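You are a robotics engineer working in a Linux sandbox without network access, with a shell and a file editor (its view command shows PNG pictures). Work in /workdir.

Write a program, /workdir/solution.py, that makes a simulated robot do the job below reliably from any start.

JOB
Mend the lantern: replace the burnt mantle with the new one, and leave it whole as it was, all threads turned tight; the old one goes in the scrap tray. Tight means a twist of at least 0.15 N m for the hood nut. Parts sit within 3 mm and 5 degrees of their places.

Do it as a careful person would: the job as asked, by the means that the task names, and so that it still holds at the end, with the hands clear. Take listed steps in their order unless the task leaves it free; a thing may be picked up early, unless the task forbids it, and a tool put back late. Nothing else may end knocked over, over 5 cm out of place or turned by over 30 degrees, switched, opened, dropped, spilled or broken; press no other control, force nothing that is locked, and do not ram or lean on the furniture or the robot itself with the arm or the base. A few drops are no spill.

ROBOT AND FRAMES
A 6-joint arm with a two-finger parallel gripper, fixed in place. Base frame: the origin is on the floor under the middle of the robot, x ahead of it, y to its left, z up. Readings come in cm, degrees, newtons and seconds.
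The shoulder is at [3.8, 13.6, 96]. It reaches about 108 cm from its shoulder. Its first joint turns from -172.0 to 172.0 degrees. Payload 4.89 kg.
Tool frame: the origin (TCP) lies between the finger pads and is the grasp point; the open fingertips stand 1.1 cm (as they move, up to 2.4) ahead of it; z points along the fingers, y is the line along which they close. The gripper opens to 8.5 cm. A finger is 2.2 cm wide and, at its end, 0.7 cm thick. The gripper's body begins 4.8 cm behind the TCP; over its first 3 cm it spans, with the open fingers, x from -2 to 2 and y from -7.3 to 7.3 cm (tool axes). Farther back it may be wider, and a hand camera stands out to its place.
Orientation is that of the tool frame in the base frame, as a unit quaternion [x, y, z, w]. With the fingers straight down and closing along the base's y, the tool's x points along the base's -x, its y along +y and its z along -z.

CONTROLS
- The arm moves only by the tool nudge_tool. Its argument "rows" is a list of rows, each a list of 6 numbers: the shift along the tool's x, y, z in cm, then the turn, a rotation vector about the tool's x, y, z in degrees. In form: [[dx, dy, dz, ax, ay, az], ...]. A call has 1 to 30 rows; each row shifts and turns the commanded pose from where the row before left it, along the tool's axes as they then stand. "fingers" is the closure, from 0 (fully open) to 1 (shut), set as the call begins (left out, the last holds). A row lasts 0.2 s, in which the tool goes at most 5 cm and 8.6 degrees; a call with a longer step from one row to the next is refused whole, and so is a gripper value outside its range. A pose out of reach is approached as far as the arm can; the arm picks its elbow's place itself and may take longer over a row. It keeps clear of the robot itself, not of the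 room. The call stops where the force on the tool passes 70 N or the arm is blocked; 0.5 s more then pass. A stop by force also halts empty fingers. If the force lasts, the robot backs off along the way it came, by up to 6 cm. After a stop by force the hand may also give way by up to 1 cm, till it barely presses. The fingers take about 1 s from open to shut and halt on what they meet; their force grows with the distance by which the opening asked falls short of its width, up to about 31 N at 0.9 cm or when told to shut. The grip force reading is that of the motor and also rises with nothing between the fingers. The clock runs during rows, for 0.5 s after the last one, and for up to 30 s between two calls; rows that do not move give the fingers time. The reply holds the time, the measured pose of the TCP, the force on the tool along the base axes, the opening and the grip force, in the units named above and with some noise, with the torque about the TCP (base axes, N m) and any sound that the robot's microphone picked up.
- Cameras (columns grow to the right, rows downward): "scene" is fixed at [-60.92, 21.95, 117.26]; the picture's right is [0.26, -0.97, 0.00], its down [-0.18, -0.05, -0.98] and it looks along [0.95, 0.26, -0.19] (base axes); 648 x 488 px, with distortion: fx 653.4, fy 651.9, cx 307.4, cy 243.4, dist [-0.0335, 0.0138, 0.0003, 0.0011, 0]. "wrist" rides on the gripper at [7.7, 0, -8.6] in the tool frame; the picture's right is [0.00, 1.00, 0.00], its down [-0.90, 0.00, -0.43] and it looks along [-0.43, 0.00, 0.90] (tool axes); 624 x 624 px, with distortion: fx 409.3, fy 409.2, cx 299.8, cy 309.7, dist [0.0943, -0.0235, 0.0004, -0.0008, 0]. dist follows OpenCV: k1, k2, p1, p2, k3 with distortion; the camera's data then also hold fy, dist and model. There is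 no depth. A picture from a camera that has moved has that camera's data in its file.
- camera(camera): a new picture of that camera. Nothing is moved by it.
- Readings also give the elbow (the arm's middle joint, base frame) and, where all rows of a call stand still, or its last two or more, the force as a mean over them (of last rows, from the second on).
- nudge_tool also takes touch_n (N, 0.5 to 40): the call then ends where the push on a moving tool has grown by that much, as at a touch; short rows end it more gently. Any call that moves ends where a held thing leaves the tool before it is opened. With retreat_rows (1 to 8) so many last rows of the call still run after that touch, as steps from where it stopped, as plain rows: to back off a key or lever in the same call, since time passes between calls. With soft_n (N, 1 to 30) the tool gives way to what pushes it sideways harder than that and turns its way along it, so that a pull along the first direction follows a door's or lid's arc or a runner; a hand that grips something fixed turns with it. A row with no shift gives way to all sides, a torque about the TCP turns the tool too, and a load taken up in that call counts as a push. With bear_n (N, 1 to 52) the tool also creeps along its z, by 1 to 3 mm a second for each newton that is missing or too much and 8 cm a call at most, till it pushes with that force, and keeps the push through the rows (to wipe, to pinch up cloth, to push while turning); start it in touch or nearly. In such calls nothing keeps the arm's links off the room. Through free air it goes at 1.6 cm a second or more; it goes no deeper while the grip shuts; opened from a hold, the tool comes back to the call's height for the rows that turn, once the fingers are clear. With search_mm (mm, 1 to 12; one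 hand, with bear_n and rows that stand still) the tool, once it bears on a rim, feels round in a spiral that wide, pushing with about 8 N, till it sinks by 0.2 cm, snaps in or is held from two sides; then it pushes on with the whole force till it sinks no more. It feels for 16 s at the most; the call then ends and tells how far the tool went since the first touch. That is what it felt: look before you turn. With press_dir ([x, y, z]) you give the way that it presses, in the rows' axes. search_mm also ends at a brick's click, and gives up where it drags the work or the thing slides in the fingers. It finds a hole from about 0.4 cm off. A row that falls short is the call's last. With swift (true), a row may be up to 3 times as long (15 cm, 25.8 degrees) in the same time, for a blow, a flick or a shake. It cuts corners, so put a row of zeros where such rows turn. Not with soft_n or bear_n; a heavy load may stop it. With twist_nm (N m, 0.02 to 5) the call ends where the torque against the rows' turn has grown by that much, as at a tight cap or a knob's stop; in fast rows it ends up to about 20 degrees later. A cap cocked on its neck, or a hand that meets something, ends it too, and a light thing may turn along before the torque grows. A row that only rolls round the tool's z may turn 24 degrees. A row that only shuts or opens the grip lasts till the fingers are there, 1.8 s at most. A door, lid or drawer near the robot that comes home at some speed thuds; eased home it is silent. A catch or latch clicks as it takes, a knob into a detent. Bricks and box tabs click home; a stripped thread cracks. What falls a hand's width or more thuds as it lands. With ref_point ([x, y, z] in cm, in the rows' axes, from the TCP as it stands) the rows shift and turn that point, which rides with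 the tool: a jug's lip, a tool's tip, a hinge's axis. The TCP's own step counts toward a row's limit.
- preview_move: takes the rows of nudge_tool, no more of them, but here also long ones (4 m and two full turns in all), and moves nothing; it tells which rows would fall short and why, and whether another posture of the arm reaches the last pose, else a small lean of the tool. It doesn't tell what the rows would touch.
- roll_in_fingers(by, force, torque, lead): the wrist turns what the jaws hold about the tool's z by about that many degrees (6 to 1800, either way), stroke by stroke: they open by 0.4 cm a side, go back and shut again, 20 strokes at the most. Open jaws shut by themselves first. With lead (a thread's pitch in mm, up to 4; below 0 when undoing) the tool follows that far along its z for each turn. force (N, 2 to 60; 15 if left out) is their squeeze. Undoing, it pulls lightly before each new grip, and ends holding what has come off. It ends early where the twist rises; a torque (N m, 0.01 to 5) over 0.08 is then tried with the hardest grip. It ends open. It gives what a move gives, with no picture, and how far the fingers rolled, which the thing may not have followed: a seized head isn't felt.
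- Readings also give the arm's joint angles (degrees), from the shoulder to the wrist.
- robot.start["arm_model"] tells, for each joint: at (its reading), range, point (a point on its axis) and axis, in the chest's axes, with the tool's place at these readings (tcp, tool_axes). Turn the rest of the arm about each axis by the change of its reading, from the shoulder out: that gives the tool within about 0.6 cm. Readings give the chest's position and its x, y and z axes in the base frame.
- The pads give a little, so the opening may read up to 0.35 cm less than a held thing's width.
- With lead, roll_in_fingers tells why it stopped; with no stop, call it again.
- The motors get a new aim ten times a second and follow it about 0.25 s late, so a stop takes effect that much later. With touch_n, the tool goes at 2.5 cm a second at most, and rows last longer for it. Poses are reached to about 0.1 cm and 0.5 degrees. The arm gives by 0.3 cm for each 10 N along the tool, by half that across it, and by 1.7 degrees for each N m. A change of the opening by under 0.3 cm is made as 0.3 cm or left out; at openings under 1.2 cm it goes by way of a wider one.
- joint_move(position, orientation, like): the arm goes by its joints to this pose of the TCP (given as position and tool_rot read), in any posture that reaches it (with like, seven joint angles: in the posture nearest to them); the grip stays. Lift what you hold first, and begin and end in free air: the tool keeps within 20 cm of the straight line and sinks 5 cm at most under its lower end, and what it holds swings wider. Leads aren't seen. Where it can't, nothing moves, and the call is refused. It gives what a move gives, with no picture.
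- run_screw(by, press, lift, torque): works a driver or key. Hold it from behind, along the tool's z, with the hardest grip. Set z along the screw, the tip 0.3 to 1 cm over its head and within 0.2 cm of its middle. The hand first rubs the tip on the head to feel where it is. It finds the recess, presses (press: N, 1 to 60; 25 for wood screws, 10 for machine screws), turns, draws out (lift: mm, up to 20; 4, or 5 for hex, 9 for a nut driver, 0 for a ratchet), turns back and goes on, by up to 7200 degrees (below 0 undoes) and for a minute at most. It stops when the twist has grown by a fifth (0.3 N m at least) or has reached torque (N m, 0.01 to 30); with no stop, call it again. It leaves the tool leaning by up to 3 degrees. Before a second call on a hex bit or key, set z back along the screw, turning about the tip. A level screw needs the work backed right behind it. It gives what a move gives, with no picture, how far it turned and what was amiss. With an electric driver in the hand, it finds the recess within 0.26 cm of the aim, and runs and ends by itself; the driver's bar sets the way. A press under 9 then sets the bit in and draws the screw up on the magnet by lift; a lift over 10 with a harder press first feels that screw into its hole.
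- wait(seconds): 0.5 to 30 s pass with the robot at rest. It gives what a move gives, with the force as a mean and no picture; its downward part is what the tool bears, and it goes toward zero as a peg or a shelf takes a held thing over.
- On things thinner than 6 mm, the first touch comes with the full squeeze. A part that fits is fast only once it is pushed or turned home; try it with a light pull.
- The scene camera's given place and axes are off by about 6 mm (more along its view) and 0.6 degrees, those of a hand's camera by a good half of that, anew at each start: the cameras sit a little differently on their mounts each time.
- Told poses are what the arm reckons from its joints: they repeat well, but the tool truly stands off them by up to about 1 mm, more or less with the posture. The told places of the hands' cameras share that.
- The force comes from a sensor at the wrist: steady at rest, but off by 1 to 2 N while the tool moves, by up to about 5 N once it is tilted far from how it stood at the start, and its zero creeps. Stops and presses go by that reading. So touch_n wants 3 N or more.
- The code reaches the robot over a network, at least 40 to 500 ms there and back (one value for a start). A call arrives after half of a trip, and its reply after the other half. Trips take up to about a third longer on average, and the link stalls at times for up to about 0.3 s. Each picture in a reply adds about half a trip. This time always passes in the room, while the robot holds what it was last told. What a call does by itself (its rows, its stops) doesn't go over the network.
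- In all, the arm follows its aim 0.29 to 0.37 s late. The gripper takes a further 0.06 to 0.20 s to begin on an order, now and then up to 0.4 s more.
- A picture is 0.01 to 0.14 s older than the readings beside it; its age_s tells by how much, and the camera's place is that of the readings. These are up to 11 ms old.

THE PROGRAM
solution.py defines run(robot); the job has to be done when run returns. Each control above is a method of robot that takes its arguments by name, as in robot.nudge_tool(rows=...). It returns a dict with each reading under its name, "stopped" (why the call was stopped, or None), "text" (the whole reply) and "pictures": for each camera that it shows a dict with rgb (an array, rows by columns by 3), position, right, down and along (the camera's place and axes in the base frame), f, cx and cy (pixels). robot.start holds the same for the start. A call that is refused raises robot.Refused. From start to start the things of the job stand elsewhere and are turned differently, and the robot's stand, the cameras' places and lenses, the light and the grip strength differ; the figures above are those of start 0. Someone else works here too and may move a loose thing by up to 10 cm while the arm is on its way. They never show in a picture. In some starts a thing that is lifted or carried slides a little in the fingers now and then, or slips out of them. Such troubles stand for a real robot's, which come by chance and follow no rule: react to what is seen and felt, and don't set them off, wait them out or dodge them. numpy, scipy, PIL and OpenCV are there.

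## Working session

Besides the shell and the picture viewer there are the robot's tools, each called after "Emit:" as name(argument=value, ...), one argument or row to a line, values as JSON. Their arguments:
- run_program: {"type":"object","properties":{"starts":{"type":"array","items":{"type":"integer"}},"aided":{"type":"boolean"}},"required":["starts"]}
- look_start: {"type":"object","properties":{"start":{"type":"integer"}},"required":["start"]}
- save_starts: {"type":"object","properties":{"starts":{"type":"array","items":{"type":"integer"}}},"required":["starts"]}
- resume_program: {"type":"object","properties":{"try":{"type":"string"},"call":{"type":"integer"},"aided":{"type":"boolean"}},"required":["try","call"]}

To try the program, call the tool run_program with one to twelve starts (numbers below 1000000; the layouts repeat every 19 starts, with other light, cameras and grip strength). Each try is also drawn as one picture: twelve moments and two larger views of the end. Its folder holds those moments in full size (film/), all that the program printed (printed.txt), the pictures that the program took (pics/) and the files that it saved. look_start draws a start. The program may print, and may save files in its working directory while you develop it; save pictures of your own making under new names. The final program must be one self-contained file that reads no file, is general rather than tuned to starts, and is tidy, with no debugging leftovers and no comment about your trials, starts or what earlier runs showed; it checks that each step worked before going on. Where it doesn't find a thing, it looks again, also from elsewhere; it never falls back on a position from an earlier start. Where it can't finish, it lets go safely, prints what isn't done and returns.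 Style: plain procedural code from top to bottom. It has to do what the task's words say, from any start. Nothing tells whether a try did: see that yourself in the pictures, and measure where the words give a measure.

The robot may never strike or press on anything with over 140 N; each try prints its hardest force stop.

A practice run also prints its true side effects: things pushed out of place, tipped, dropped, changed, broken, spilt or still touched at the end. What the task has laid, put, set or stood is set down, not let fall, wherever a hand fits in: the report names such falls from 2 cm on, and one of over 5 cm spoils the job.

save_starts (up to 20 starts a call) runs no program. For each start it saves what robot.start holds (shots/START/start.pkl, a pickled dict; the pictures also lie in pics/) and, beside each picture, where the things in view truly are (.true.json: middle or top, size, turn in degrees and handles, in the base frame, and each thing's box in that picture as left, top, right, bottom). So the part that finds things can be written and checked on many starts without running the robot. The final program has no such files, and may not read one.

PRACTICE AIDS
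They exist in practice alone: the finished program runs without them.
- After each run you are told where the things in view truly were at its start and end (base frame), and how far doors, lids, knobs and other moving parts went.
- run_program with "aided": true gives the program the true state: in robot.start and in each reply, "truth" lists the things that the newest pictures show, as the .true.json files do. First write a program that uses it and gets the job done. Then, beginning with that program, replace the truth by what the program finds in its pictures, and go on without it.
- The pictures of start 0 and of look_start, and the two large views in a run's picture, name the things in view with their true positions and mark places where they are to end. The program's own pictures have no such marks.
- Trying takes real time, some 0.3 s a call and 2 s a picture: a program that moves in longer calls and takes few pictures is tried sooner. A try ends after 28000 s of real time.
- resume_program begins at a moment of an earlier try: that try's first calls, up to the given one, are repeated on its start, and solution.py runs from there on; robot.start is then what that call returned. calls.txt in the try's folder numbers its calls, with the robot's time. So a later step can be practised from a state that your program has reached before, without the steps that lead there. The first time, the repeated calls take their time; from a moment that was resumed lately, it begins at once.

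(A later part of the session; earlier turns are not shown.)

```bash
cd /workdir && sed -n 1,480p main.py
```

```text
"""Replaces the burnt mantle of the gas lantern and puts the lantern together again.

The parts are found by fitting their turned shapes to the lines in the pictures. Lengths are in cm, angles in degrees.
"""
import cv2
import numpy as np
from scipy.optimize import least_squares
from scipy.spatial.transform import Rotation as Rot

UP = np.array([0.0, 0.0, 1.0])
LEVEL = np.eye(2, 3)
STILL = [0.0] * 6

# Profiles of the turned parts: radius, height over the foot, and 1 where the edge is sharp.
SHAPES = {
    "base": [(0, 0, 0), (6.2, 0.03, 0), (6.28, 0.23, 0), (6.36, 2.68, 0), (6.22, 3.25, 0), (5.65, 3.85, 0),
             (4.6, 4.4, 0), (1.2, 4.8, 0), (1.2, 6.0, 0), (3.52, 6.02, 0), (3.61, 7.31, 1), (3.15, 7.31, 1),
             (2.92, 6.61, 0), (0.86, 6.6, 0), (0.87, 7.79, 0), (0.37, 7.8, 0), (0.39, 18.26, 0), (0.3, 18.4, 0),
             (0.3, 19.36, 0), (0.21, 19.51, 0), (0, 19.5, 0)],
    "mantle": [(0, 0.1, 0), (0.42, 0.1, 1), (1.05, 0, 1), (1.05, 0.5, 1), (1.38, 0.98, 0), (1.52, 1.78, 0),
               (1.52, 2.92, 0), (1.38, 3.72, 0), (1.05, 4.2, 1), (1.05, 4.7, 1), (0.42, 4.56, 1), (0, 4.55, 0)],
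    "globe": [(0, 0, 0), (2.66, 0, 1), (2.9, 0, 1), (2.9, 8.0, 1), (2.66, 8.0, 1), (0, 8.0, 0)],
    "cap": [(0, 0.1, 0), (0.55, 0, 1), (2.35, 0, 1), (2.5, 0.15, 0), (2.5, 0.6, 0), (2.95, 0.58, 1), (3.0, 0.91, 1),
            (1.38, 0.9, 0), (1.38, 2.3, 1), (0.44, 2.3, 1), (0, 2.29, 0)],
    "hood": [(0, 0.05, 0), (4.97, 0.05, 1), (4.98, 0.28, 0), (2.05, 1.81, 0), (2.06, 3.38, 1), (0.44, 3.4, 1),
             (0, 3.39, 0)],
    "nut": [(0, 0, 0), (0.35, 0, 1), (0.81, 0, 1), (0.8, 0.3, 0), (1.16, 0.28, 1), (1.19, 1.3, 0), (0.97, 1.6, 0),
            (0, 1.59, 0)],
}
SHAPES["burnt"] = SHAPES["mantle"]
HEIGHT = {name: max(z for _, z, _ in shape) for name, shape in SHAPES.items()}
RADIUS = {name: max(r for r, _, _ in shape) for name, shape in SHAPES.items()}
TITLE = {"base": "the lantern", "burnt": "the burnt mantle", "mantle": "the new mantle", "globe": "the globe",
         "cap": "the heat cap", "hood": "the hood", "nut": "the hood nut"}
# Height of each part's foot over the lantern's foot when it is in its place.
SEAT = {"burnt": 7.8, "mantle": 7.8, "globe": 6.6, "cap": 14.0, "hood": 15.1, "nut": 18.5}
OUTSIDE = {name: SEAT[name] for name in ("hood", "nut")}
# The tilts at which a part can come to rest.
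RESTS = {"base": (0,), "burnt": (0, 90), "mantle": (0, 90), "globe": (0, 90), "cap": (0, 90, 131, 180),
         "hood": (0,), "nut": (0, 90, 180)}
# For a standing part: the height of the grip and the least height of the fingertips over its foot, the width there,
# whether it bears the hardest grip, and the leans of the hand with which it can go on and off the rod.
GRIP = {
    "nut": {"at": 0.8, "floor": 0.24, "width": 2.25, "hard": True, "leans": (0,)},
    "hood": {"at": 2.6, "floor": 2.1, "width": 4.0, "hard": True, "leans": (0, 15, 30)},
    "cap": {"at": 1.6, "floor": 1.24, "width": 2.7, "hard": True, "leans": (0, 15, 30)},
    "globe": {"at": 7.7, "floor": 0.2, "width": 5.8, "hard": False, "leans": (0, 15, 30)},
    "mantle": {"at": 2.35, "floor": 0.2, "width": 2.9, "hard": False, "leans": (33,)},
}
GRIP["burnt"] = GRIP["mantle"]
EITHER_WAY_UP = ("burnt", "mantle", "globe")
# Shares of an outline on lines that confirm a part where it is expected, and that count as a find in a search.
SEEN, FOUND = 0.5, 0.62
# Tilts up to which a part counts as standing, and from which on it counts as lying rather than leaning.
UPRIGHT, TOPPLED = 4, 45
NUT_TOP = SEAT["nut"] + HEIGHT["nut"]
BOARD_THICKNESS = 1.5
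TRAY_FLOOR, TRAY_RIM = 0.4, 3.0
PITCH, THREAD = 0.1, 0.6  # pitch and length of the nut's thread
TIGHT = 0.28  # N m, well over the 0.15 that is asked for
NUT_OPEN = 3.6  # opening of the fingers between two strokes at the nut
SPARE = 1.5  # how much wider than a part the fingers open
PAD = 1.15  # from the fingertips to the middle of the pads
ROLL_LIMIT = 168  # how far the wrist rolls either way
ANY_LEAN = (0, 15, -15, 30, -30)
# Offsets from the rod's seen place that are tried in turn, and how far the hand is swung round for each new attempt.
FEELERS = [(0, 0), (0, 0), (0.1, 0), (-0.05, 0.09), (-0.05, -0.09), (-0.1, 0), (0.05, 0.09), (0.05, -0.09),
           (0, 0.2), (0, -0.2), (0.2, 0), (-0.2, 0)]
RETRY_SWINGS = (0, 0, 30, -30, 0, 60, -60, 0, 30, -30, 90, -90)
CELL = 0.04  # grid of the filled profiles in SOLIDS

SOLIDS = {}
S = {}  # the robot, its last reply and commanded pose, and all that is known about the scene


class Mishap(Exception):
    """A step didn't work; it is worth looking again and starting it over."""


class Unfinished(Exception):
    """The job can't be finished."""


# ---------------------------------------------------------------- geometry

def unit(v):
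    return np.asarray(v, float) / np.linalg.norm(v)


def heading(yaw):
    return np.array([np.cos(np.radians(yaw)), np.sin(np.radians(yaw)), 0.0])


def yaw_of(v):
    return np.degrees(np.arctan2(v[1], v[0]))


def turn(rotvec):
    return cv2.Rodrigues(np.radians(np.asarray(rotvec, float)))[0]


def down(yaw, lean=0.0):
    """Tool axes with the fingers down and leaning towards the yaw; the camera is on the opposite side."""
    return turn([0, 0, yaw]) @ turn([0, -lean, 0]) @ np.diag([-1.0, 1.0, -1.0])


def tip_ahead(width):
    """How far the fingertips stand ahead of the TCP at this opening."""
    return 1.1 + 5.3 * (np.sqrt(1 - (0.656 - (8.5 - width) / 11.43) ** 2) - 0.755)


def part(name, foot, axis=UP):
    return {"name": name, "foot": np.array(foot, float), "axis": np.array(axis, float)}


def stack(foot, heights):
    """The lantern's base at this foot, and parts on its rod at these heights."""
    return [part("base", foot)] + [part(name, foot + height * UP) for name, height in heights.items()]


def middle(thing):
    return thing["foot"] + thing["axis"] * HEIGHT[thing["name"]] / 2


def tilt_of(thing):
    return np.degrees(np.arccos(np.clip(thing["axis"][2], -1, 1)))


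def extent(thing, way):
    """How far a part stands out from its middle along a direction."""
    along = thing["axis"] @ way
    across = np.sqrt(max(1 - along ** 2, 0))
    return max((z - HEIGHT[thing["name"]] / 2) * along + r * across for r, z, _ in SHAPES[thing["name"]])


def shifted(thing, change):
    """A part shifted by the first three numbers and turned about its middle by the last three."""
    axis = turn(change[3:]) @ thing["axis"]
    return part(thing["name"], middle(thing) + change[:3] - axis * HEIGHT[thing["name"]] / 2, axis)


def beyond(area, points):
    """How far points lie outside a level rectangle; negative inside it."""
    return (np.abs((points[..., :2] - area["centre"]) @ area["axes"]) - area["half"]).max(-1)


def ground(points):
    """Height of the table, board or tray under the points."""
    z = S["lantern"][2] - BOARD_THICKNESS * (beyond(S["board"], points) > 0)
    return z if S["tray"] is None else z + TRAY_FLOOR * (beyond(S["tray"], points) < -1)


def grounded(name, place, axis):
    """A part with its middle over a place and its lowest point on what is there."""
    thing = part(name, [0, 0, 0], axis)
    return part(name, [place[0], place[1], ground(place) + extent(thing, -UP)] - middle(thing), axis)


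def resting(name, place, axis=UP):
    """A part over a place, tipped from this axis to the nearest way in which it can rest there."""
    axis = -axis if name in EITHER_WAY_UP and axis[2] < 0 else axis
    tilt = min(RESTS[name], key=lambda rest: abs(rest - tilt_of(part(name, [0, 0, 0], axis))))
    return grounded(name, place, turn(tilt * heading(yaw_of(axis) + 90)) @ UP)


def level_grid(centre, radius, step):
    g = np.arange(-radius, radius + step / 2, step)
    return centre + np.stack(np.meshgrid(g, g, [0.0]), -1)[:, :, 0]


# ---------------------------------------------------------------- pictures

def project(pic, points):
    d = (points - pic["eye"]) @ pic["axes"]
    depth = np.maximum(d[..., 2], 0.1)
    x, y = np.clip(d[..., 0] / depth, -1.3, 1.3), np.clip(d[..., 1] / depth, -1.3, 1.3)
    k1, k2, p1, p2, k3 = pic["dist"]
    r2 = x * x + y * y
    g = 1 + r2 * (k1 + r2 * (k2 + r2 * k3))
    return np.stack([pic["cx"] + pic["f"] * (x * g + 2 * p1 * x * y + p2 * (r2 + 2 * x * x)),
                     pic["cy"] + pic["fy"] * (y * g + p1 * (r2 + 2 * y * y) + 2 * p2 * x * y)], -1)


def rays(pic, pixels):
    lens = np.array([[pic["f"], 0, pic["cx"]], [0, pic["fy"], pic["cy"]], [0, 0, 1]])
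    xy = cv2.undistortPoints(np.asarray(pixels, float).reshape(-1, 1, 2), lens, pic["dist"])[:, 0]
    d = np.column_stack([xy, np.ones(len(xy))]) @ pic["axes"].T
    return d / np.linalg.norm(d, axis=1, keepdims=True)


def sample(image, pixels):
    flat = pixels.reshape(-1, 2).astype(np.float32)
    n = len(flat)
    flat = np.pad(flat, ((0, 512 - n % 512), (0, 0))).reshape(-1, 512, 2)
    out = cv2.remap(image, flat, None, cv2.INTER_LINEAR, borderMode=cv2.BORDER_CONSTANT)
    return out.reshape((-1,) + image.shape[2:])[:n].reshape(pixels.shape[:-1] + image.shape[2:])


def mounted(pic, fix):
    """The picture with its camera shifted and turned by the correction of its mount."""
    return dict(pic, eye=pic["told_eye"] + pic["told_axes"] @ fix[:3], axes=pic["told_axes"] @ turn(fix[3:]))


def prepare(raw, hand=None):
    """Makes maps of the colour ratios and of the edges from a picture."""
    u, _, v = np.linalg.svd(np.column_stack([raw["right"], raw["down"], raw["along"]]))
    pic = {"f": raw["f"], "fy": raw.get("fy", raw["f"]), "cx": raw["cx"], "cy": raw["cy"], "hand": hand,
           "dist": np.array(raw.get("dist", np.zeros(5)), float), "size": np.array(raw["rgb"].shape[1::-1]),
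           "told_eye": np.array(raw["position"], float), "told_axes": u @ v}
    rgb = raw["rgb"].astype(np.float32)
    soft = cv2.GaussianBlur(rgb, (0, 0), 0.9)
    logs = np.log(soft + 8)
    pic["colour"] = np.dstack([logs[..., 0] - logs[..., 1], logs[..., 2] - logs[..., 1], logs.mean(2)])
    level = cv2.GaussianBlur(rgb, (0, 0), 4) + 15
    mix = np.array([[0.15, 0.15, 0.15], [1, -1, 0], [0, -1, 1]], np.float32).T
    gx = (cv2.Sobel(soft, cv2.CV_32F, 1, 0, scale=0.125) / level) @ mix
    gy = (cv2.Sobel(soft, cv2.CV_32F, 0, 1, scale=0.125) / level) @ mix
    edge = np.dstack([(gx * gx).sum(2), 2 * (gx * gy).sum(2), (gy * gy).sum(2)]) / 0.03 ** 2
    grain = cv2.medianBlur(np.minimum(100 * np.sqrt(edge[..., 0] + edge[..., 2]), 55).astype(np.uint8), 41) / 100
    pic["edge"] = (edge - grain[..., None] ** 2 * [1, 0, 1]).astype(np.float32)
    return mounted(pic, np.zeros(6))


def strength(pic, name, pixels, normals):
    """Strength of an edge across the normals; about 1 for a clear one. The edges of glass are fainter."""
    t, nx, ny = sample(pic["edge"], pixels), normals[..., 0], normals[..., 1]
    edge = np.sqrt(np.maximum(t[..., 0] * nx * nx + t[..., 1] * nx * ny + t[..., 2] * ny * ny, 0))
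    return edge * (1.5 if name == "globe" else 1.0)


def inside(thing, points):
    """Which points lie within a part."""
    name = thing["name"]
    if name not in SOLIDS:
        corners = np.round(np.array(SHAPES[name])[:, :2] / CELL).astype(np.int32) + [0, 3]
        solid = np.zeros((corners[:, 1].max() + 4, corners[:, 0].max() + 4), np.uint8)
        SOLIDS[name] = cv2.erode(cv2.fillPoly(solid, [corners], 1), np.ones((3, 3), np.uint8)) > 0
    solid = SOLIDS[name]
    d = points - thing["foot"]
    z = d @ thing["axis"]
    r = np.sqrt(np.maximum((d * d).sum(-1) - z * z, 0))
    return solid[np.clip(z / CELL + 3.5, 0, solid.shape[0] - 1).astype(int),
                 np.clip(r / CELL + 0.5, 0, solid.shape[1] - 1).astype(int)]


def in_view(pic, points):
    """Which points are in the picture and not behind the gripper."""
    pixels = project(pic, points)
    seen = ((pixels >= 4) & (pixels < pic["size"] - 4)).all(-1)
    if pic["hand"] is None:
        return seen
    p, R, width = pic["hand"]
    eye, d = (pic["eye"] - p) @ R, (points - pic["eye"]) @ R
    d = np.where(np.abs(d) < 1e-6, 1e-6, d)
    tip, h = tip_ahead(width), width / 2
    boxes = [((-2.1, -9, -20), (2.1, 9, -4.6))]
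    for x, y0, y1, z in ((1.25, h - 0.08, h + 0.95, tip + 0.15), (1.0, h + 0.5, h + 1.5, tip - 1.0),
                         (1.5, h - 0.2, h + 2.0, tip - 3.4), (1.5, h, h + 4.2, tip - 4.2),
                         (2.15, min(h - 0.3, 1.3), 9, tip - 5.3)):
        boxes += [((-x, y0, -20), (x, y1, z)), ((-x, -y1, -20), (x, -y0, z))]
    for low, high in boxes:
        a, b = (np.array(low) - eye) / d, (np.array(high) - eye) / d
        enter, leave = np.minimum(a, b).max(-1), np.maximum(a, b).min(-1)
        seen &= ~((enter < leave) & (enter < 1) & (leave > 0))
    return seen


def in_sight(pic, points, things):
    """Which points are in view and not behind any of the things, glass apart."""
    seen = in_view(pic, points)
    to_eye = pic["eye"] - points[seen]
    steps = np.r_[np.arange(0.12, 4, 0.14), np.arange(4, 24, 0.25)]
    way = points[seen, None] + (to_eye / np.linalg.norm(to_eye, axis=1, keepdims=True))[:, None] * steps[:, None]
    free = np.ones(len(way), bool)
    for thing in things:
        if thing["name"] != "globe":
            free &= ~inside(thing, way).any(1)
    seen[seen] = free
    return seen


def outline(pic, thing, others, gap=4.0):
    """A part's visible outline points, from its foot and a gap in pixels apart, and their normals in the picture."""
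    shape = np.array(SHAPES[thing["name"]], float)
    across = unit(np.cross([0.0, 1.0, 0.0] if abs(thing["axis"][1]) < 0.9 else [1.0, 0.0, 0.0], thing["axis"]))
    axes = np.array([across, np.cross(thing["axis"], across), thing["axis"]])
    eye = axes @ (pic["eye"] - thing["foot"])
    rho, bearing = max(np.hypot(eye[0], eye[1]), 1e-6), np.arctan2(eye[1], eye[0])
    nr, nz = np.diff(shape[:, 1]), -np.diff(shape[:, 0])
    points, tangents = [], []
    for i in range(1, len(shape) - 1):
        r, z, sharp = shape[i]
        spacing = gap * np.hypot(rho, eye[2] - z) / pic["f"]
        a = np.linspace(0, 2 * np.pi, int(max(2 * np.pi * r / spacing, 8)), endpoint=False)
        below, above = (nr[j] * (rho * np.cos(a - bearing) - r) + nz[j] * (eye[2] - z) > 0 for j in (i - 1, i))
        a = a[(below != above) | (below & (sharp > 0))]
        points.append(np.column_stack([r * np.cos(a), r * np.sin(a), z + 0 * a]))
        tangents.append(np.column_stack([-np.sin(a), np.cos(a), 0 * a]))
        limb = (r - nz[i] * (eye[2] - z) / nr[i]) / rho if abs(nr[i]) > 0.2 else 2
        if abs(limb) < 1:
            for a in (bearing + np.arccos(limb), bearing - np.arccos(limb)):
                ends = np.array([[q[0] * np.cos(a), q[0] * np.sin(a), q[1]] for q in shape[i:i + 2]])
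                n = int(np.linalg.norm(np.diff(project(pic, thing["foot"] + ends @ axes), axis=0)) / gap + 0.5)
                points.append(ends[0] + np.outer((np.arange(n) + 0.5) / max(n, 1), ends[1] - ends[0]))
                tangents.append(np.tile(unit(ends[1] - ends[0]), (n, 1)))
    arms, tangents = np.vstack(points) @ axes, np.vstack(tangents) @ axes
    seen = in_sight(pic, thing["foot"] + arms, [thing, *others])
    arms, tangents = arms[seen], tangents[seen]
    along = project(pic, thing["foot"] + arms + 0.02 * tangents) - project(pic, thing["foot"] + arms)
    return arms, along[:, ::-1] * [1, -1] / (np.linalg.norm(along, axis=1, keepdims=True) + 1e-9)


def match(pic, thing, others, reach):
    """Finds for each outline point the best line within reach (pixels): where it is, its weight and how far off."""
    arms, normals = outline(pic, thing, others)
    pixels = project(pic, thing["foot"] + arms)
    s = np.arange(-reach - 0.5, reach + 0.6, 0.5)
    line = pixels[:, None] + normals[:, None] * s[:, None]
    side = 1.5 * normals[:, None, ::-1] * [1, -1]
    g = sum(strength(pic, thing["name"], line + k * side, normals[:, None]) for k in (-1, 0, 1)) / 3
    peak = (g[:, 1:-1] >= g[:, :-2]) & (g[:, 1:-1] > g[:, 2:])
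    k = np.argmax(peak * np.sqrt(g[:, 1:-1]) * np.exp(-(s[1:-1] / reach) ** 2), 1)
    i = np.arange(len(k))
    a, b, c = g[i, k], g[i, k + 1], g[i, k + 2]
    off = s[k + 1] + 0.25 * np.clip((c - a) / np.maximum(2 * b - a - c, 1e-6), -1, 1)
    return arms, normals, pixels + normals * off[:, None], peak[i, k] * np.clip(b / 0.8, 0, 1), off


def views(pic, things, others=()):
    """For each thing: the picture, the thing and what may hide it."""
    return [(pic, thing, [o for o in [*things, *others] if o is not thing]) for thing in things]


def share_on_lines(scene):
    """The share of the outlines that lies on lines; a miss counts less where the picture is washed out to white."""
    hits, misses = 0, 0
    for pic, thing, others in scene:
        arms, _, _, weight, off = match(pic, thing, others, 3)
        good = (weight > 0.4) & (np.abs(off) < 1.5)
        white = sample(pic["colour"], project(pic, thing["foot"] + arms))[:, 2] > 5.55
        hits, misses = hits + good.sum(), misses + np.where(white, 0.4, 1.0)[~good].sum()
    return hits / max(hits + misses, 20)


def fit(scene, sigma, reaches=(6, 4, 2.5, 2)):
    """Fits the numbers that scene() turns into views to the pictures' lines; they are expected within sigma of zero.

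    Returns the numbers and the share of the outlines that then lies on lines."""
    x = np.zeros(len(sigma))
    for reach in reaches:
        before = scene(x)
        found = [match(*view, reach) for view in before]

        def misses(v):
            out = [v / sigma]
            for (pic, thing, _), (_, was, _), (arms, normals, goal, weight, _) in zip(scene(v), before, found):
                points = thing["foot"] + arms + np.cross(np.cross(was["axis"], thing["axis"]), arms)
                e = ((project(pic, points) - goal) * normals).sum(1) / (0.3 * reach)
                out.append(weight * np.sign(e) * np.sqrt(np.log1p(e * e)))
            return np.concatenate(out)

        x = least_squares(misses, x, x_scale=sigma, max_nfev=6).x
    return x, share_on_lines(scene(x))


def refit(pic, things, ways, others=(), reaches=(6, 4, 2.5, 2)):
    """Moves things together along the ways (shifts and turns of a likely size) till they fit the picture."""
    ways = np.array(ways, float)
    x, score = fit(lambda v: views(pic, [shifted(t, v @ ways) for t in things], others), np.ones(len(ways)), reaches)
    return [shifted(t, x @ ways) for t in things], score


def slide_to_lines(pic, thing, others, radius, plane=LEVEL):
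    """The part shifted in a plane, within the radius, to where most of its outline lies on lines, and a score."""
    arms, normals = outline(pic, thing, others, gap=6.0)
    step = 1.7 * np.linalg.norm(pic["eye"] - middle(thing)) / pic["f"]
    shifts = level_grid(np.zeros(3), radius, max(step, radius / 25))[..., :2].reshape(-1, 2) @ plane
    pixels = project(pic, thing["foot"] + shifts[:, None] + arms)
    scores = np.tanh(strength(pic, thing["name"], pixels, normals) / 1.5).sum(1) / max(len(arms), 15)
    return part(thing["name"], thing["foot"] + shifts[np.argmax(scores)], thing["axis"]), scores.max()


def coloured_like(pic, name, points):
    """From 0 to 1, how far the colour at the points is that of a part, the tray or the board."""
    red, blue, light = np.moveaxis(sample(pic["colour"], project(pic, points)) - S["wood"], -1, 0)
    grey = (blue > 0.23) & (red > -0.33) & (red < 0.06)
    like = {"board": (red > -0.06) & (red < 0.15) & (blue > -0.25) & (blue < 0.085), "tray": red > 0.4,
            "base": red < -0.33, "hood": red < -0.33,
            "nut": ((blue < -0.27) & (red < 0.35)) | ((light > 0.35) & (red < -0.1) & (blue < 0.2)),
            "globe": (blue > 0.06) & (red < -0.02 - 0.5 * blue) & (red > -0.33),
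            "cap": grey, "mantle": grey & (light > -0.05), "burnt": grey & (light < 0.05)}[name]
    return (like * in_view(pic, points)).astype(np.float32)


# ---------------------------------------------------------------- finding things in pictures

def spot_lantern(pic):
    """The foot of the whole lantern, from its green tank and hood, anywhere within the arm's reach; or None."""
    red, blue, _ = np.moveaxis(pic["colour"], -1, 0)
    green = (np.clip((-red - 0.08) / 0.15, 0, 1) * (blue < 0)).astype(np.float32)
    pixels = np.argwhere(green[::3, ::3] > 0.5)[:, ::-1] * 3
    if len(pixels) < 20:
        return None
    aims = rays(pic, pixels[::len(pixels) // 600 + 1])
    front = -aims * [1, 1, 0] / np.linalg.norm(aims[:, :2], axis=1, keepdims=True)
    probes = np.array([(r * np.cos(a), r * np.sin(a), z, weight) for a in np.radians(np.arange(-90, 91, 22.5))
                       for r, z, weight in ((5.8, 2, 1), (4.4, 15.4, 1), (7.2, 0.5, -1))]
                      + [(0, y, z, -1.5) for y, z in ((-5.9, 15.3), (5.9, 15.3), (-7.2, 2.5), (7.2, 2.5), (0, 19.3))])
    arms = probes[:, :1] * front[:, None] + probes[:, 1:2] * np.cross(UP, front)[:, None] + probes[:, 2:3] * UP
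    feet = pic["eye"] + aims * np.geomspace(20, 300, 70)[:, None, None] - 16.5 * UP
    scores = sample(green, project(pic, feet[:, :, None] + arms)) @ probes[:, 3]
    scores[np.linalg.norm(feet - S["shoulder"], axis=2) > 110] = -np.inf
    best, best_score = None, FOUND
    for _ in range(10):
        foot = feet[np.unravel_index(np.argmax(scores), scores.shape)]
        far = np.linalg.norm(foot - pic["eye"])
        scores[np.linalg.norm(feet - foot, axis=2) < 0.04 * far] = -np.inf
        reaches = [reach for reach in (16, 10, 6, 4) if reach < 1.5 * pic["f"] / far] + [2.5, 2]
        things, score = refit(pic, stack(foot, OUTSIDE), 0.05 * far * np.eye(3, 6), reaches=reaches)
        if score > best_score:
            best, best_score = things[0]["foot"], score
        if score > 0.8:
            break
    return best


def spot_area(pics, name, height):
    """The level rectangle round the largest patch with the colour of the board or the tray; or None."""
    cells = level_grid(S["lantern"] + height * UP, 60, 0.5)
    mask = np.max([coloured_like(pic, name, cells) for pic in pics], axis=0).astype(np.uint8)
    count, labels, stats, _ = cv2.connectedComponentsWithStats(cv2.morphologyEx(mask, cv2.MORPH_OPEN, np.ones((3, 3))))
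    if count < 2:
        return None
    patch = cells[labels == 1 + np.argmax(stats[1:, cv2.CC_STAT_AREA])][:, :2]
    centre, size, angle = cv2.minAreaRect(patch.astype(np.float32))
    angle += 90 * (size[1] > size[0])
    angle += 180 * (heading(angle + 90) @ (S["lantern"] - S["shoulder"]) < 0)
    return {"centre": np.array(centre), "axes": np.array([heading(angle), heading(angle + 90)])[:, :2].T,
            "half": np.sort(size)[::-1] / 2 + 0.25}


def spot_tray(pics):
    tray = spot_area(pics, "tray", TRAY_RIM)
    return tray if tray is not None and np.abs(tray["half"] - [8.5, 6.5]).max() < 1.7 else None


def known_things(but=None):
    """The base and all parts whose places are known."""
    things = stack(S["lantern"], S["on_rod"]) + list(S["loose"].values())
    return [thing for thing in things if thing["name"] != but]


def fit_resting(pic, thing):
    """Fits a part that rests on the board, the table or the tray to a picture."""
    lying = UPRIGHT < tilt_of(thing) < 180 - UPRIGHT
    ways = [[1, 0, 0, 0, 0, 0], [0, 1, 0, 0, 0, 0]] + [[0, 0, 0, 0, 0, 15]] * bool(lying)
    (thing,), score = refit(pic, [thing], ways, known_things(but=thing["name"]), reaches=(4, 2.5, 2))
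    if thing["name"] == "nut" and not lying:
        # The nut has much the same outline either way up; upside down it shows its dark hole.
        face = middle(thing) + extent(thing, UP) * UP
        probes = np.array([face] + [face + 0.6 * heading(yaw) for yaw in range(0, 360, 45)])
        light = sample(pic["colour"], project(pic, probes))[:, 2]
        hole = light[1:].min() - light[0] > 0.2
        score = score + 0.2 * hole if hole == (tilt_of(thing) > 90) else 0
    return thing, score


def likely_places(pic, name):
    """Places on and round the board that are worth a closer search for a part, and how far round them to search.

    They are those with the part's colour, and those where its outline would lie on lines if it stood there."""
    cells = level_grid(np.r_[S["board"]["centre"], 0], S["board"]["half"][0] + 8, 0.25)
    cells[..., 2] = ground(cells) + min(HEIGHT[name] / 2, 3)
    allowed = (beyond(S["board"], cells) < 12) & in_view(pic, cells)
    for other in known_things(but=name):
        if other["name"] != "globe" and name != "base":
            allowed &= np.linalg.norm((cells - middle(other))[..., :2], axis=2) > 0.9 * RADIUS[other["name"]]
    like = coloured_like(pic, name, cells)
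    inner, outer = int(6.4 * min(RADIUS[name], HEIGHT[name])) | 1, int(16 * RADIUS[name]) | 1
    peaks = (cv2.blur(like, (inner, inner)) - 0.8 * cv2.blur(like, (outer, outer))) * allowed
```

```bash
cd /workdir && sed -n 480,940p main.py
```

```text
    peaks = (cv2.blur(like, (inner, inner)) - 0.8 * cv2.blur(like, (outer, outer))) * allowed
    peaks[beyond(S["board"], cells) > 0] *= 0.6
    places = []
    while len(places) < 6 and peaks.max() > 0.12:
        places.append(cells[np.unravel_index(np.argmax(peaks), peaks.shape)])
        peaks[np.linalg.norm(cells - places[-1], axis=2) < 1.5 * RADIUS[name]] = 0
    tiles = cells[::20, ::20][allowed[::20, ::20]]
    places += [middle(thing) for thing in likely_poses(pic, name, [0], tiles, 3.5)]
    return places, 0.7 + 0.4 * RADIUS[name]


def colour_score(pic, thing):
    """From 0 to 1, how far the picture has a part's colour where the part is supposed to be."""
    name = thing["name"]
    if name == "globe" and tilt_of(thing) < UPRIGHT:
        return 1.0
    return min(4 * coloured_like(pic, name, level_grid(middle(thing), 0.6 * RADIUS[name], 0.2)).mean(), 1)


def fit_leaning(pic, thing):
    """Fits a part that leans on something to a picture; so free a fit has to score higher to count as much."""
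    ways, others = np.diag([0.5, 0.5, 0.5, 10, 10, 10]), known_things(but=thing["name"])
    (thing,), score = refit(pic, [thing], ways, others, reaches=(10, 6, 4, 2.5, 2))
    sunk = ground(middle(thing)) - middle(thing)[2] + extent(thing, -UP)
    return thing, (score - 0.12) * (sunk < 0.8)


def likely_poses(pic, name, tilts, places, radius):
    """The few poses with these tilts, near the places and in full sight, whose outlines lie best on lines."""
    others = known_things(but=name)
    yaws = range(0, 360, 15 if len(tilts) == 1 else 30)
    axes = [turn(tilt * heading(yaw + 90)) @ UP for tilt in tilts for yaw in (yaws if tilt % 180 else [0])
            if not (name in EITHER_WAY_UP and tilt == 90 and yaw >= 180)]
    guesses = [slide_to_lines(pic, grounded(name, place, axis), others, radius) for place in places for axis in axes]
    guesses.sort(key=lambda guess: -guess[1])
    return [thing for thing, _ in guesses[:40] if in_full_sight(pic, thing, others)][:3]


def best_pose(pic, name, places, radius):
    """The pose of a part near the places that fits the picture best, and its score."""
    fits = [fit_resting(pic, resting(name, middle(guess), guess["axis"]))
            for tilt in RESTS[name] for guess in likely_poses(pic, name, [tilt], places, radius)]
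    fits = [(thing, score * colour_score(pic, thing)) for thing, score in fits]
    if all(score < 0.75 for _, score in fits):
        tilts = range(15, 90 if name in EITHER_WAY_UP + ("hood",) else 180, 15)
        leaning = [fit_leaning(pic, guess) for some in (tilts[:3], tilts[3:])
                   for guess in likely_poses(pic, name, some, places[:2], radius)]
        fits += [(thing, score * colour_score(pic, thing)) for thing, score in leaning]
    return max(fits, key=lambda found: found[1], default=(None, 0))


def in_full_sight(pic, thing, others):
    body = level_grid(middle(thing), 0.7 * RADIUS[thing["name"]], 0.35 * RADIUS[thing["name"]]).reshape(-1, 3)
    return in_sight(pic, np.vstack([body, body + extent(thing, UP) * UP]), others).mean() > 0.7


def spot_part(pic, name, least):
    """A part that stands or lies anywhere in the picture, if it scores this much; or None."""
    thing, score = best_pose(pic, name, *likely_places(pic, name))
    return thing if score > least else None


# ---------------------------------------------------------------- moving

def tool_now():
    """The measured place and axes of the tool."""
    return np.array(S["reply"]["position"], float), Rot.from_quat(S["reply"]["tool_rot"]).as_matrix()


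def wrist_angle():
    return S["reply"]["joint angles"][-1]


def yaw_and_lean():
    """The commanded yaw and lean; the yaw is counted as the wrist has wound, so it may pass 180 degrees."""
    wound = S["reply"]["joint angles"][0] - wrist_angle()
    yaw = wound + (yaw_of(S["R"][:, 1]) - 90 - wound + 180) % 360 - 180
    return yaw, np.degrees(np.arctan2(S["R"][:, 2] @ heading(yaw), -S["R"][2, 2]))


def nudge(rows, **options):
    """Runs rows, keeps track of the commanded pose, and notices when a held part is gone."""
    S["reply"] = reply = S["robot"].nudge_tool(rows=np.array(rows, float).tolist(), **options)
    for row in rows:
        S["p"], S["R"] = S["p"] + S["R"] @ row[:3], S["R"] @ turn(row[3:])
    if reply["stopped"] or "out of reach" in reply["text"]:
        S["p"], S["R"] = tool_now()
    if S["held"] and reply["gripper_width"] < S["held"]["width"] - 0.36:
        S["held"] = None
        raise Mishap("it slipped out of the fingers")
    return reply


def move(p, yaw=None, lean=None, step=4.0, **options):
    """Goes straight to a pose; tells whether it was stopped on the way."""
    yaw0, lean0 = yaw_and_lean()
    swing = np.array([0 if yaw is None else yaw - yaw0, 0 if lean is None else lean - lean0])
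    shift = np.array(p, float) - S["p"]
    n = int(max(np.linalg.norm(shift) / step, np.linalg.norm(swing) / 7)) + 1
    axes = [S["R"]] + [down(*([yaw0, lean0] + swing * (i + 1) / n)) for i in range(n)]
    rows = [np.r_[a.T @ shift / n, Rot.from_matrix(a.T @ b).as_rotvec(degrees=True)] for a, b in zip(axes, axes[1:])]
    for i in range(0, n, 30):
        if nudge(rows[i:i + 30], **options)["stopped"]:
            return True
    return False


def go(p, yaw=None, lean=None, step=4.0):
    """Goes to a pose through free air."""
    if move(p, yaw, lean, step) and move(p, yaw, lean, 0.5, touch_n=6):
        raise Mishap("the hand was stopped on its way")


def feel(rise, step, touch=4):
    """Goes straight up or down, slowly, till it touches something; tells whether it did."""
    return move(S["p"] + rise * UP, step=step, touch_n=touch)


def settle():
    """Takes out what is left between the commanded and the measured pose."""
    p, R = S["p"], S["R"]
    for _ in range(3):
        now_p, now_R = tool_now()
        twist = Rot.from_matrix(now_R.T @ R).as_rotvec(degrees=True)
        if np.linalg.norm((p - now_p)[:2]) < 0.05 and abs((p - now_p)[2]) < 0.1 and np.linalg.norm(twist) < 0.4:
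            return
        nudge([0.8 * np.r_[np.clip(R.T @ (p - now_p), -1, 1), np.clip(twist, -3, 3)]])
        S["p"], S["R"] = p, R


def jaws(width):
    """Asks for an opening; gives the one that is reached."""
    return nudge([STILL], fingers=float(np.clip(1 - width / 8.5, 0, 1)))["gripper_width"]


def roll(angle, rise=0.0, **options):
    """Rolls about the tool's z, and then rises along it; tells whether it was stopped."""
    n = int(abs(angle) / 23) + 1
    return bool(nudge([[0, 0, 0, 0, 0, angle / n]] * n + [[0, 0, -rise, 0, 0, 0]] * bool(rise), **options)["stopped"])


def held_part(p, R):
    """The held part as it stands with the tool at this pose."""
    return part(S["held"]["name"], p + R @ S["held"]["foot"], R @ S["held"]["axis"])


def take_as_held(thing, width):
    """Notes a part's pose in the tool's frame, and the opening at which it is held."""
    p, R = tool_now()
    S["held"] = {"name": thing["name"], "foot": (thing["foot"] - p) @ R, "axis": thing["axis"] @ R, "width": width}


def hang(p, thing=None):
    """How far the hand, or the part in it, reaches below the TCP."""
    return 2.7 if thing is None else max(2.7, p[2] - middle(thing)[2] + extent(thing, -UP))


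def clear_height(p, thing=None):
    """The height of the TCP at which the hand, with this part in it, passes over the lantern."""
    return S["lantern"][2] + (NUT_TOP if "nut" in S["on_rod"] else HEIGHT["base"]) + 1.3 + hang(p, thing)


def rise_clear(*poses):
    """Goes straight up till the hand passes over everything, also when turned to these axes; gives that height."""
    z = max(clear_height(S["p"], S["held"] and held_part(S["p"], R)) for R in (S["R"], *poses))
    if S["p"][2] < z - 0.05:
        go([*S["p"][:2], z], step=2.0)
    return z


def travel(p, yaw, lean):
    """Goes up, and across to over a place."""
    z = rise_clear(down(yaw, lean))
    go([p[0], p[1], max(z, p[2])], yaw, lean)


# ---------------------------------------------------------------- planning

def arm_at(angles):
    """The points and axes of the joints and the pose of the tool at these joint angles."""
    arm = S["arm"]
    R, t, points, axes = arm["chest axes"], arm["chest"], [], []
    for point, axis, change in zip(arm["point"], arm["axis"], angles - arm["at"]):
        points.append(R @ point + t)
        axes.append(R @ axis)
        step = turn(axes[-1] * change)
        R, t = step @ R, step @ (t - points[-1]) + points[-1]
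    return np.array(points), np.array(axes), R @ arm["tcp"] + t, R @ arm["tool_axes"].T


def posture(p, yaw, lean):
    """The joints' points with the tool at this pose; None if the arm can't take it with ease."""
    arm, R = S["arm"], down(yaw, lean)
    angles = arm["at"].copy()
    angles[0] += yaw_of(p - S["shoulder"]) - yaw_of(arm_at(angles)[2] - S["shoulder"])
    angles[-1] = angles[0] - yaw
    for _ in range(30):
        points, axes, tcp, tool = arm_at(angles)
        miss = np.r_[p - tcp, 30 * cv2.Rodrigues(R @ tool.T)[0].ravel()]
        if np.linalg.norm(miss) < 0.05:
            free = (angles > arm["range"][:, 0] + 8) & (angles < arm["range"][:, 1] - 8)
            return points if free[np.ptp(arm["range"], axis=1) > 0].all() and 20 < angles[-2] < 160 else None
        jacobian = np.hstack([np.cross(axes, tcp - points), 30 * axes]).T
        change = np.degrees(jacobian.T @ np.linalg.solve(jacobian @ jacobian.T + 0.5 * np.eye(6), miss))
        angles += change / max(1, np.abs(change).max() / 20)
    return None


def within_reach(p, yaw):
    """The place, drawn in towards the shoulder till the hand can stand there with its fingers down."""
    p = np.array(p, float)
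    for _ in range(20):
        if posture(p, yaw, 0) is not None:
            break
        p -= 2 * heading(yaw_of(p - S["shoulder"]))
    return p


def obstacles(but=()):
    """Upright cylinders (x, y, radius, top) round all that stands on the table."""
    x, y, z = S["lantern"]
    out = list(S["blocked"])
    if "base" not in but:
        out += [(x, y, radius, z + top) for radius, top in ((6.4, 3.6), (5.4, 4.6), (3.7, 7.4), (0.5, NUT_TOP))]
        out += [(x, y, RADIUS[name], z + height + HEIGHT[name]) for name, height in S["on_rod"].items()]
    for name, thing in S["loose"].items():
        if name not in but:
            radius = max(extent(thing, heading(yaw)) for yaw in range(0, 360, 30))
            out.append((*middle(thing)[:2], radius, middle(thing)[2] + extent(thing, UP)))
    if "tray" not in but:
        tray = S["tray"]
        out += [(*(tray["centre"] + tray["axes"] @ ((tray["half"] - 3.2) * (u, v))), 3.5, z + TRAY_RIM)
                for u in (-1, -0.33, 0.33, 1) for v in (-1, 0, 1)]
    return np.array(out + [(0, 0, 0, -100)])


def room_for(thing, p, yaw, lean, width):
    """The least gap round the hand and wrist when they come down to a part; -inf where the arm can't go."""
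    joints = posture(p, yaw, lean)
    if joints is None or posture([p[0], p[1], clear_height(p, thing)], yaw, lean) is None:
        return -np.inf
    h, tip = min(width + SPARE, 8.5) / 2, tip_ahead(width)
    fingers = [(x, side * y, z, r) for side in (-1, 1) for x, y, z, r in (
        (-0.6, h + 0.35, tip - 0.5, 0.5), (0.6, h + 0.35, tip - 0.5, 0.5), (0, h + 0.4, tip - 2.2, 1.1),
        (0, h + 1.2, tip - 4.2, 1.4), (0, 0.35 * h + 3.9, -6.2, 2.0))]
    balls = np.array(fingers + [(8.3, 0, -10, 3.2), (0, 0, -7, 2.5), (0, 0, -11, 4.2), (0, 0, -16, 4.5),
                                (0, 0, -20, 5.0), (0, 0, -24, 6.0), (0, 0, -28, 5.5)])
    centres = np.vstack([p + balls[:, :3] @ down(yaw, lean).T, joints[-3:], joints[-3:].mean(0)])
    radii = np.r_[balls[:, 3], [6.0] * 4]
    others = obstacles(but=[thing["name"], "base" if np.linalg.norm((thing["foot"] - S["lantern"])[:2]) < 1 else None,
                            "tray" if beyond(S["tray"], middle(thing)) < 0 else None])
    aside = np.linalg.norm(centres[:, None, :2] - others[:, :2], axis=2) - others[:, 2]
    gaps = np.hypot(np.maximum(aside, 0), np.maximum(centres[:, 2:] - others[:, 3], 0)).min(1) - radii
    heights = centres[:, 2] - S["lantern"][2]
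    # What stands behind the board or beside it isn't surveyed, so the hand goes there only if it has to.
    along, back = ((centres[:, :2] - S["board"]["centre"]) @ S["board"]["axes"]).T
    unknown = np.minimum(S["board"]["half"][0] + 5 - np.abs(along), S["board"]["half"][1] + 2 + 0.25 * heights - back)
    unknown = (unknown - radii).min()
    return min(gaps.min(), (heights - radii)[len(fingers):].min(), max(unknown, 0.3 + 0.03 * unknown))


def tips_below(lean):
    """How far the corners of the fingertips reach below the middle of the pads."""
    return PAD * np.cos(np.radians(lean)) + 1.1 * abs(np.sin(np.radians(lean)))


def grip_place(thing, yaw, lean, width, offset):
    """Where the TCP has to be to grip a part, with the fingertips clear of what is under them."""
    grip = GRIP[thing["name"]]
    if tilt_of(thing) < TOPPLED:
        pad, floor = thing["foot"] + grip["at"] * thing["axis"], thing["foot"][2] + grip["floor"]
    else:
        pad, floor = middle(thing), middle(thing)[2] - extent(thing, -UP) + 0.2
    if thing["name"] == "globe" and width == HEIGHT["globe"]:
        # From end to end, the pads have to meet the rims of the open tube.
        pad -= (RADIUS["globe"] - 0.6) * down(yaw, lean)[:, 2]
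    pad[2] = max(pad[2], floor + tips_below(lean))
    return pad + offset * heading(yaw) - (tip_ahead(width) - PAD) * down(yaw, lean)[:, 2]


def easy_yaws(first=None, every=15):
    """Yaws of the hand at these intervals, those that face away from the shoulder first; a retry shifts the order."""
    first = S["yaw"] if first is None else first
    yaws = first + np.arange(-360, 361, every)
    return sorted(yaws[np.abs(yaws - S["yaw"]) < 170], key=lambda yaw: abs(yaw - S["yaw"] - S["swing"]))


def holds_on(thing, leans, offsets=(0,)):
    """The ways (yaw, lean, width, offset along the yaw) to grip a part, the easiest first."""
    name, tilt = thing["name"], tilt_of(thing)
    width = GRIP[name]["width"] if tilt < TOPPLED or name != "cap" else 2 * RADIUS[name]
    if not UPRIGHT < tilt < 180 - UPRIGHT:
        ways = [(yaw, width) for yaw in easy_yaws()]
    else:
        along = yaw_of(thing["axis"])
        ways = [(yaw, width) for yaw in easy_yaws(along, 180)]
        if name in EITHER_WAY_UP and tilt > TOPPLED:
            ways += [(yaw, HEIGHT[name]) for yaw in easy_yaws(along + 90, 180)]
        if name == "nut" and tilt > TOPPLED:
            ways += [(yaw, 2 * extent(thing, heading(yaw + 90))) for yaw in easy_yaws(along + 15, 30)]
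    return [(yaw, lean, width, offset) for offset in offsets for lean in leans for yaw, width in ways]


def roomiest(holds, things, least):
    """The first hold with ample room at all the things, else the one with most, if that is the least needed."""
    best, most = None, least
    for hold in holds:
        room = min(room_for(thing, grip_place(thing, *hold), *hold[:3]) for thing in things)
        if room > 1.0:
            return hold
        if room > most + 0.02:
            best, most = hold, room
    return best


def place_for_held(place, yaw, lean):
    """The held part at rest over a place with the hand turned so, and where the TCP is then."""
    turned = held_part(np.zeros(3), down(yaw, lean))
    thing = resting(turned["name"], place, turned["axis"])
    return thing, middle(thing) - middle(turned) + (extent(turned, -UP) - extent(thing, -UP)) * UP


def free_place(yaws, lean):
    """A clear place for the held part, on a short way that passes over nothing, and the first yaw that suits it."""
    name = S["held"]["name"]
    cells = level_grid(S["lantern"], 46, 2.0).reshape(-1, 3)
    others = obstacles()
    if "mantle" in S["loose"]:
        # The new mantle needs room for the leaning hand, and a free way to the lantern.
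        mantle = middle(S["loose"]["mantle"])
        others = np.vstack([others, [(x, y, 3, 0) for x, y, _ in mantle - np.outer([0, 6, 12], heading(S["yaw"]))],
                            [(x, y, -1, 0) for x, y, _ in np.linspace(mantle, S["lantern"], 8)]])
    gaps = (np.linalg.norm(cells[:, None, :2] - others[:, :2], axis=2) - others[:, 2]).min(1) - RADIUS[name]
    edge = -beyond(S["board"], cells) - RADIUS[name]
    far = np.linalg.norm((cells - S["shoulder"])[:, :2], axis=1)
    score = (np.minimum(np.minimum(gaps, edge + 1), 5.5) - 0.05 * np.linalg.norm(cells - S["lantern"], axis=1)
             - 0.3 * np.maximum(far - 80, 0))
    ways = np.linspace(S["lantern"], cells, 16)
    for other in S["loose"].values():
        aside = np.linalg.norm((ways - middle(other))[..., :2], axis=2).min(0)
        score -= 0.5 * np.maximum(RADIUS[name] + RADIUS[other["name"]] + 2 - aside, 0)
    for i in np.argsort(-score)[:150]:
        for yaw in yaws:
            thing, p = place_for_held(cells[i], yaw, lean)
            if min(gaps[i], edge[i]) > 1.5 and room_for(thing, p, yaw, lean, S["held"]["width"]) > 1.5:
                return cells[i], yaw
    raise Unfinished(f"there is no free place for {TITLE[name]}")


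# ---------------------------------------------------------------- looking

def look():
    raw = S["robot"].camera(camera="wrist")["pictures"]["wrist"]
    return mounted(prepare(raw, (*tool_now(), S["reply"]["gripper_width"])), S["fix"])


def look_from_above(place, yaw):
    """A wide view of a place, from as near to it as the arm reaches; it may show more of the board's length."""
    travel(within_reach(np.r_[place[:2], S["lantern"][2] + 30] - 6 * heading(yaw), yaw), yaw, 0)
    pic = look()
    board = spot_area(S["board_pics"] + [pic], "board", 0)
    longer, wider = board["half"] - S["board"]["half"]
    if longer > 1 > wider:
        S["board"], S["board_pics"] = board, S["board_pics"] + [pic]
    return pic


def look_closely(thing):
    """A view of a part from as near as there is room for the hand."""
    for rise in (5, 9, 14):
        p = middle(thing) + (extent(thing, UP) + rise) * UP
        for lean, yaw in ((lean, yaw) for lean in (0, 20) for yaw in easy_yaws(every=30)):
            if room_for(thing, p, yaw, lean, 8.5) > 1.5:
                travel(p * [1, 1, 0], yaw, lean)
                feel(p[2] - S["p"][2], 0.5)
                return look()
    return look_from_above(middle(thing), yaw_of(S["lantern"] - middle(thing)))


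def lookouts(first):
    """Wide views of the table: round a place first, then all along the board, facing one way after the other."""
    yield look_from_above(first, S["yaw"])
    board = S["board"]
    places = [board["centre"] + board["axes"][:, 0] * board["half"][0] * k for k in (-0.65, -0.3, 0.05, 0.45)]
    places.sort(key=lambda place: np.linalg.norm(place - first[:2]))
    for swing in (0, 90, -90):
        for place in places:
            yield look_from_above(place, S["yaw"] + swing)


def measure_lantern(pic, perhaps=()):
    """Brings the lantern's place up to date, also if it was moved; tells whether it is in the picture.

    Those parts that are perhaps on the rod may hide some of it."""
    others = list(S["loose"].values()) + ([held_part(*tool_now())] if S["held"] else [])

    def fitted(foot):
        base, *above = stack(foot, {name: SEAT[name] for name in perhaps} | S["on_rod"])
        (base,), score = refit(pic, [base], 0.5 * np.eye(2, 6), above + others)
        return base["foot"], score

    foot, score = fitted(S["lantern"])
    if score < FOUND:
        guesses = [slide_to_lines(pic, part("base", [*place[:2], foot[2]]), others, 5)[0]["foot"]
                   for place in likely_places(pic, "base")[0]]
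        foot, score = max([(foot, score)] + [fitted(guess) for guess in guesses], key=lambda found: found[1])
    if score > SEEN:
        S["lantern"] = foot
    return score > SEEN


def measure_held(pic):
    """Brings the held part's pose in the fingers up to date: it may have slid down or turned between the pads."""
    p, R = tool_now()
    was, others = held_part(p, R), known_things()
    shifts = [np.r_[size * way, 0, 0, 0] for size, way in zip((0.3, 0.1, 0.4), R.T)]
    (thing,), score = refit(pic, [was], shifts, others)
    for slide in (0, 0.7, -0.7):
        if score < 0.8:
            guess, _ = slide_to_lines(pic, shifted(was, np.r_[slide * R[:, 2], 0, 0, 0]), others, 0.7, R.T[::2])
            (guess,), guess_score = refit(pic, [guess], shifts, others)
            if guess_score > score + 0.03:
                thing, score = guess, guess_score
    (tilted,), tilted_score = refit(pic, [thing], shifts + [np.r_[0, 0, 0, 6 * R[:, 1]]], others, (8, 5, 3, 2))
    if tilted_score > score + 0.07:
        thing, score = tilted, tilted_score
    if score < SEEN:
        raise Mishap("it isn't seen in the fingers as it should be")
    take_as_held(thing, S["held"]["width"])


def spot_on_rod(pic, name, heights):
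    """The one of these heights at which a part is seen on the rod; or None."""
    others = known_things(but=name)
    for height in heights:
        guess = part(name, S["lantern"] + height * UP)
        (thing,), score = refit(pic, [guess], np.diag([0.1, 0.1, 0.4, 0, 0, 0])[:3], others)
        aside, found = np.linalg.norm((thing["foot"] - S["lantern"])[:2]), (thing["foot"] - S["lantern"])[2]
        if score > FOUND and aside < 0.3 and found > SEAT[name] - 0.3:
            return SEAT[name] if found < SEAT[name] + 0.3 else found
    return None


def where(name):
    """A part on the rod or on the table; None if it is held or lost."""
    if name in S["on_rod"]:
        return part(name, S["lantern"] + S["on_rod"][name] * UP)
    return S["loose"].get(name)


def forget(name):
    S["on_rod"].pop(name, None)
    S["loose"].pop(name, None)


def measure(name, radius):
    """Measures a part anew from where the hand is; it has to be within the radius of where it was."""
    pic, was = look(), where(name)
    if name in S["on_rod"]:
        seen = measure_lantern(pic)
    else:
```

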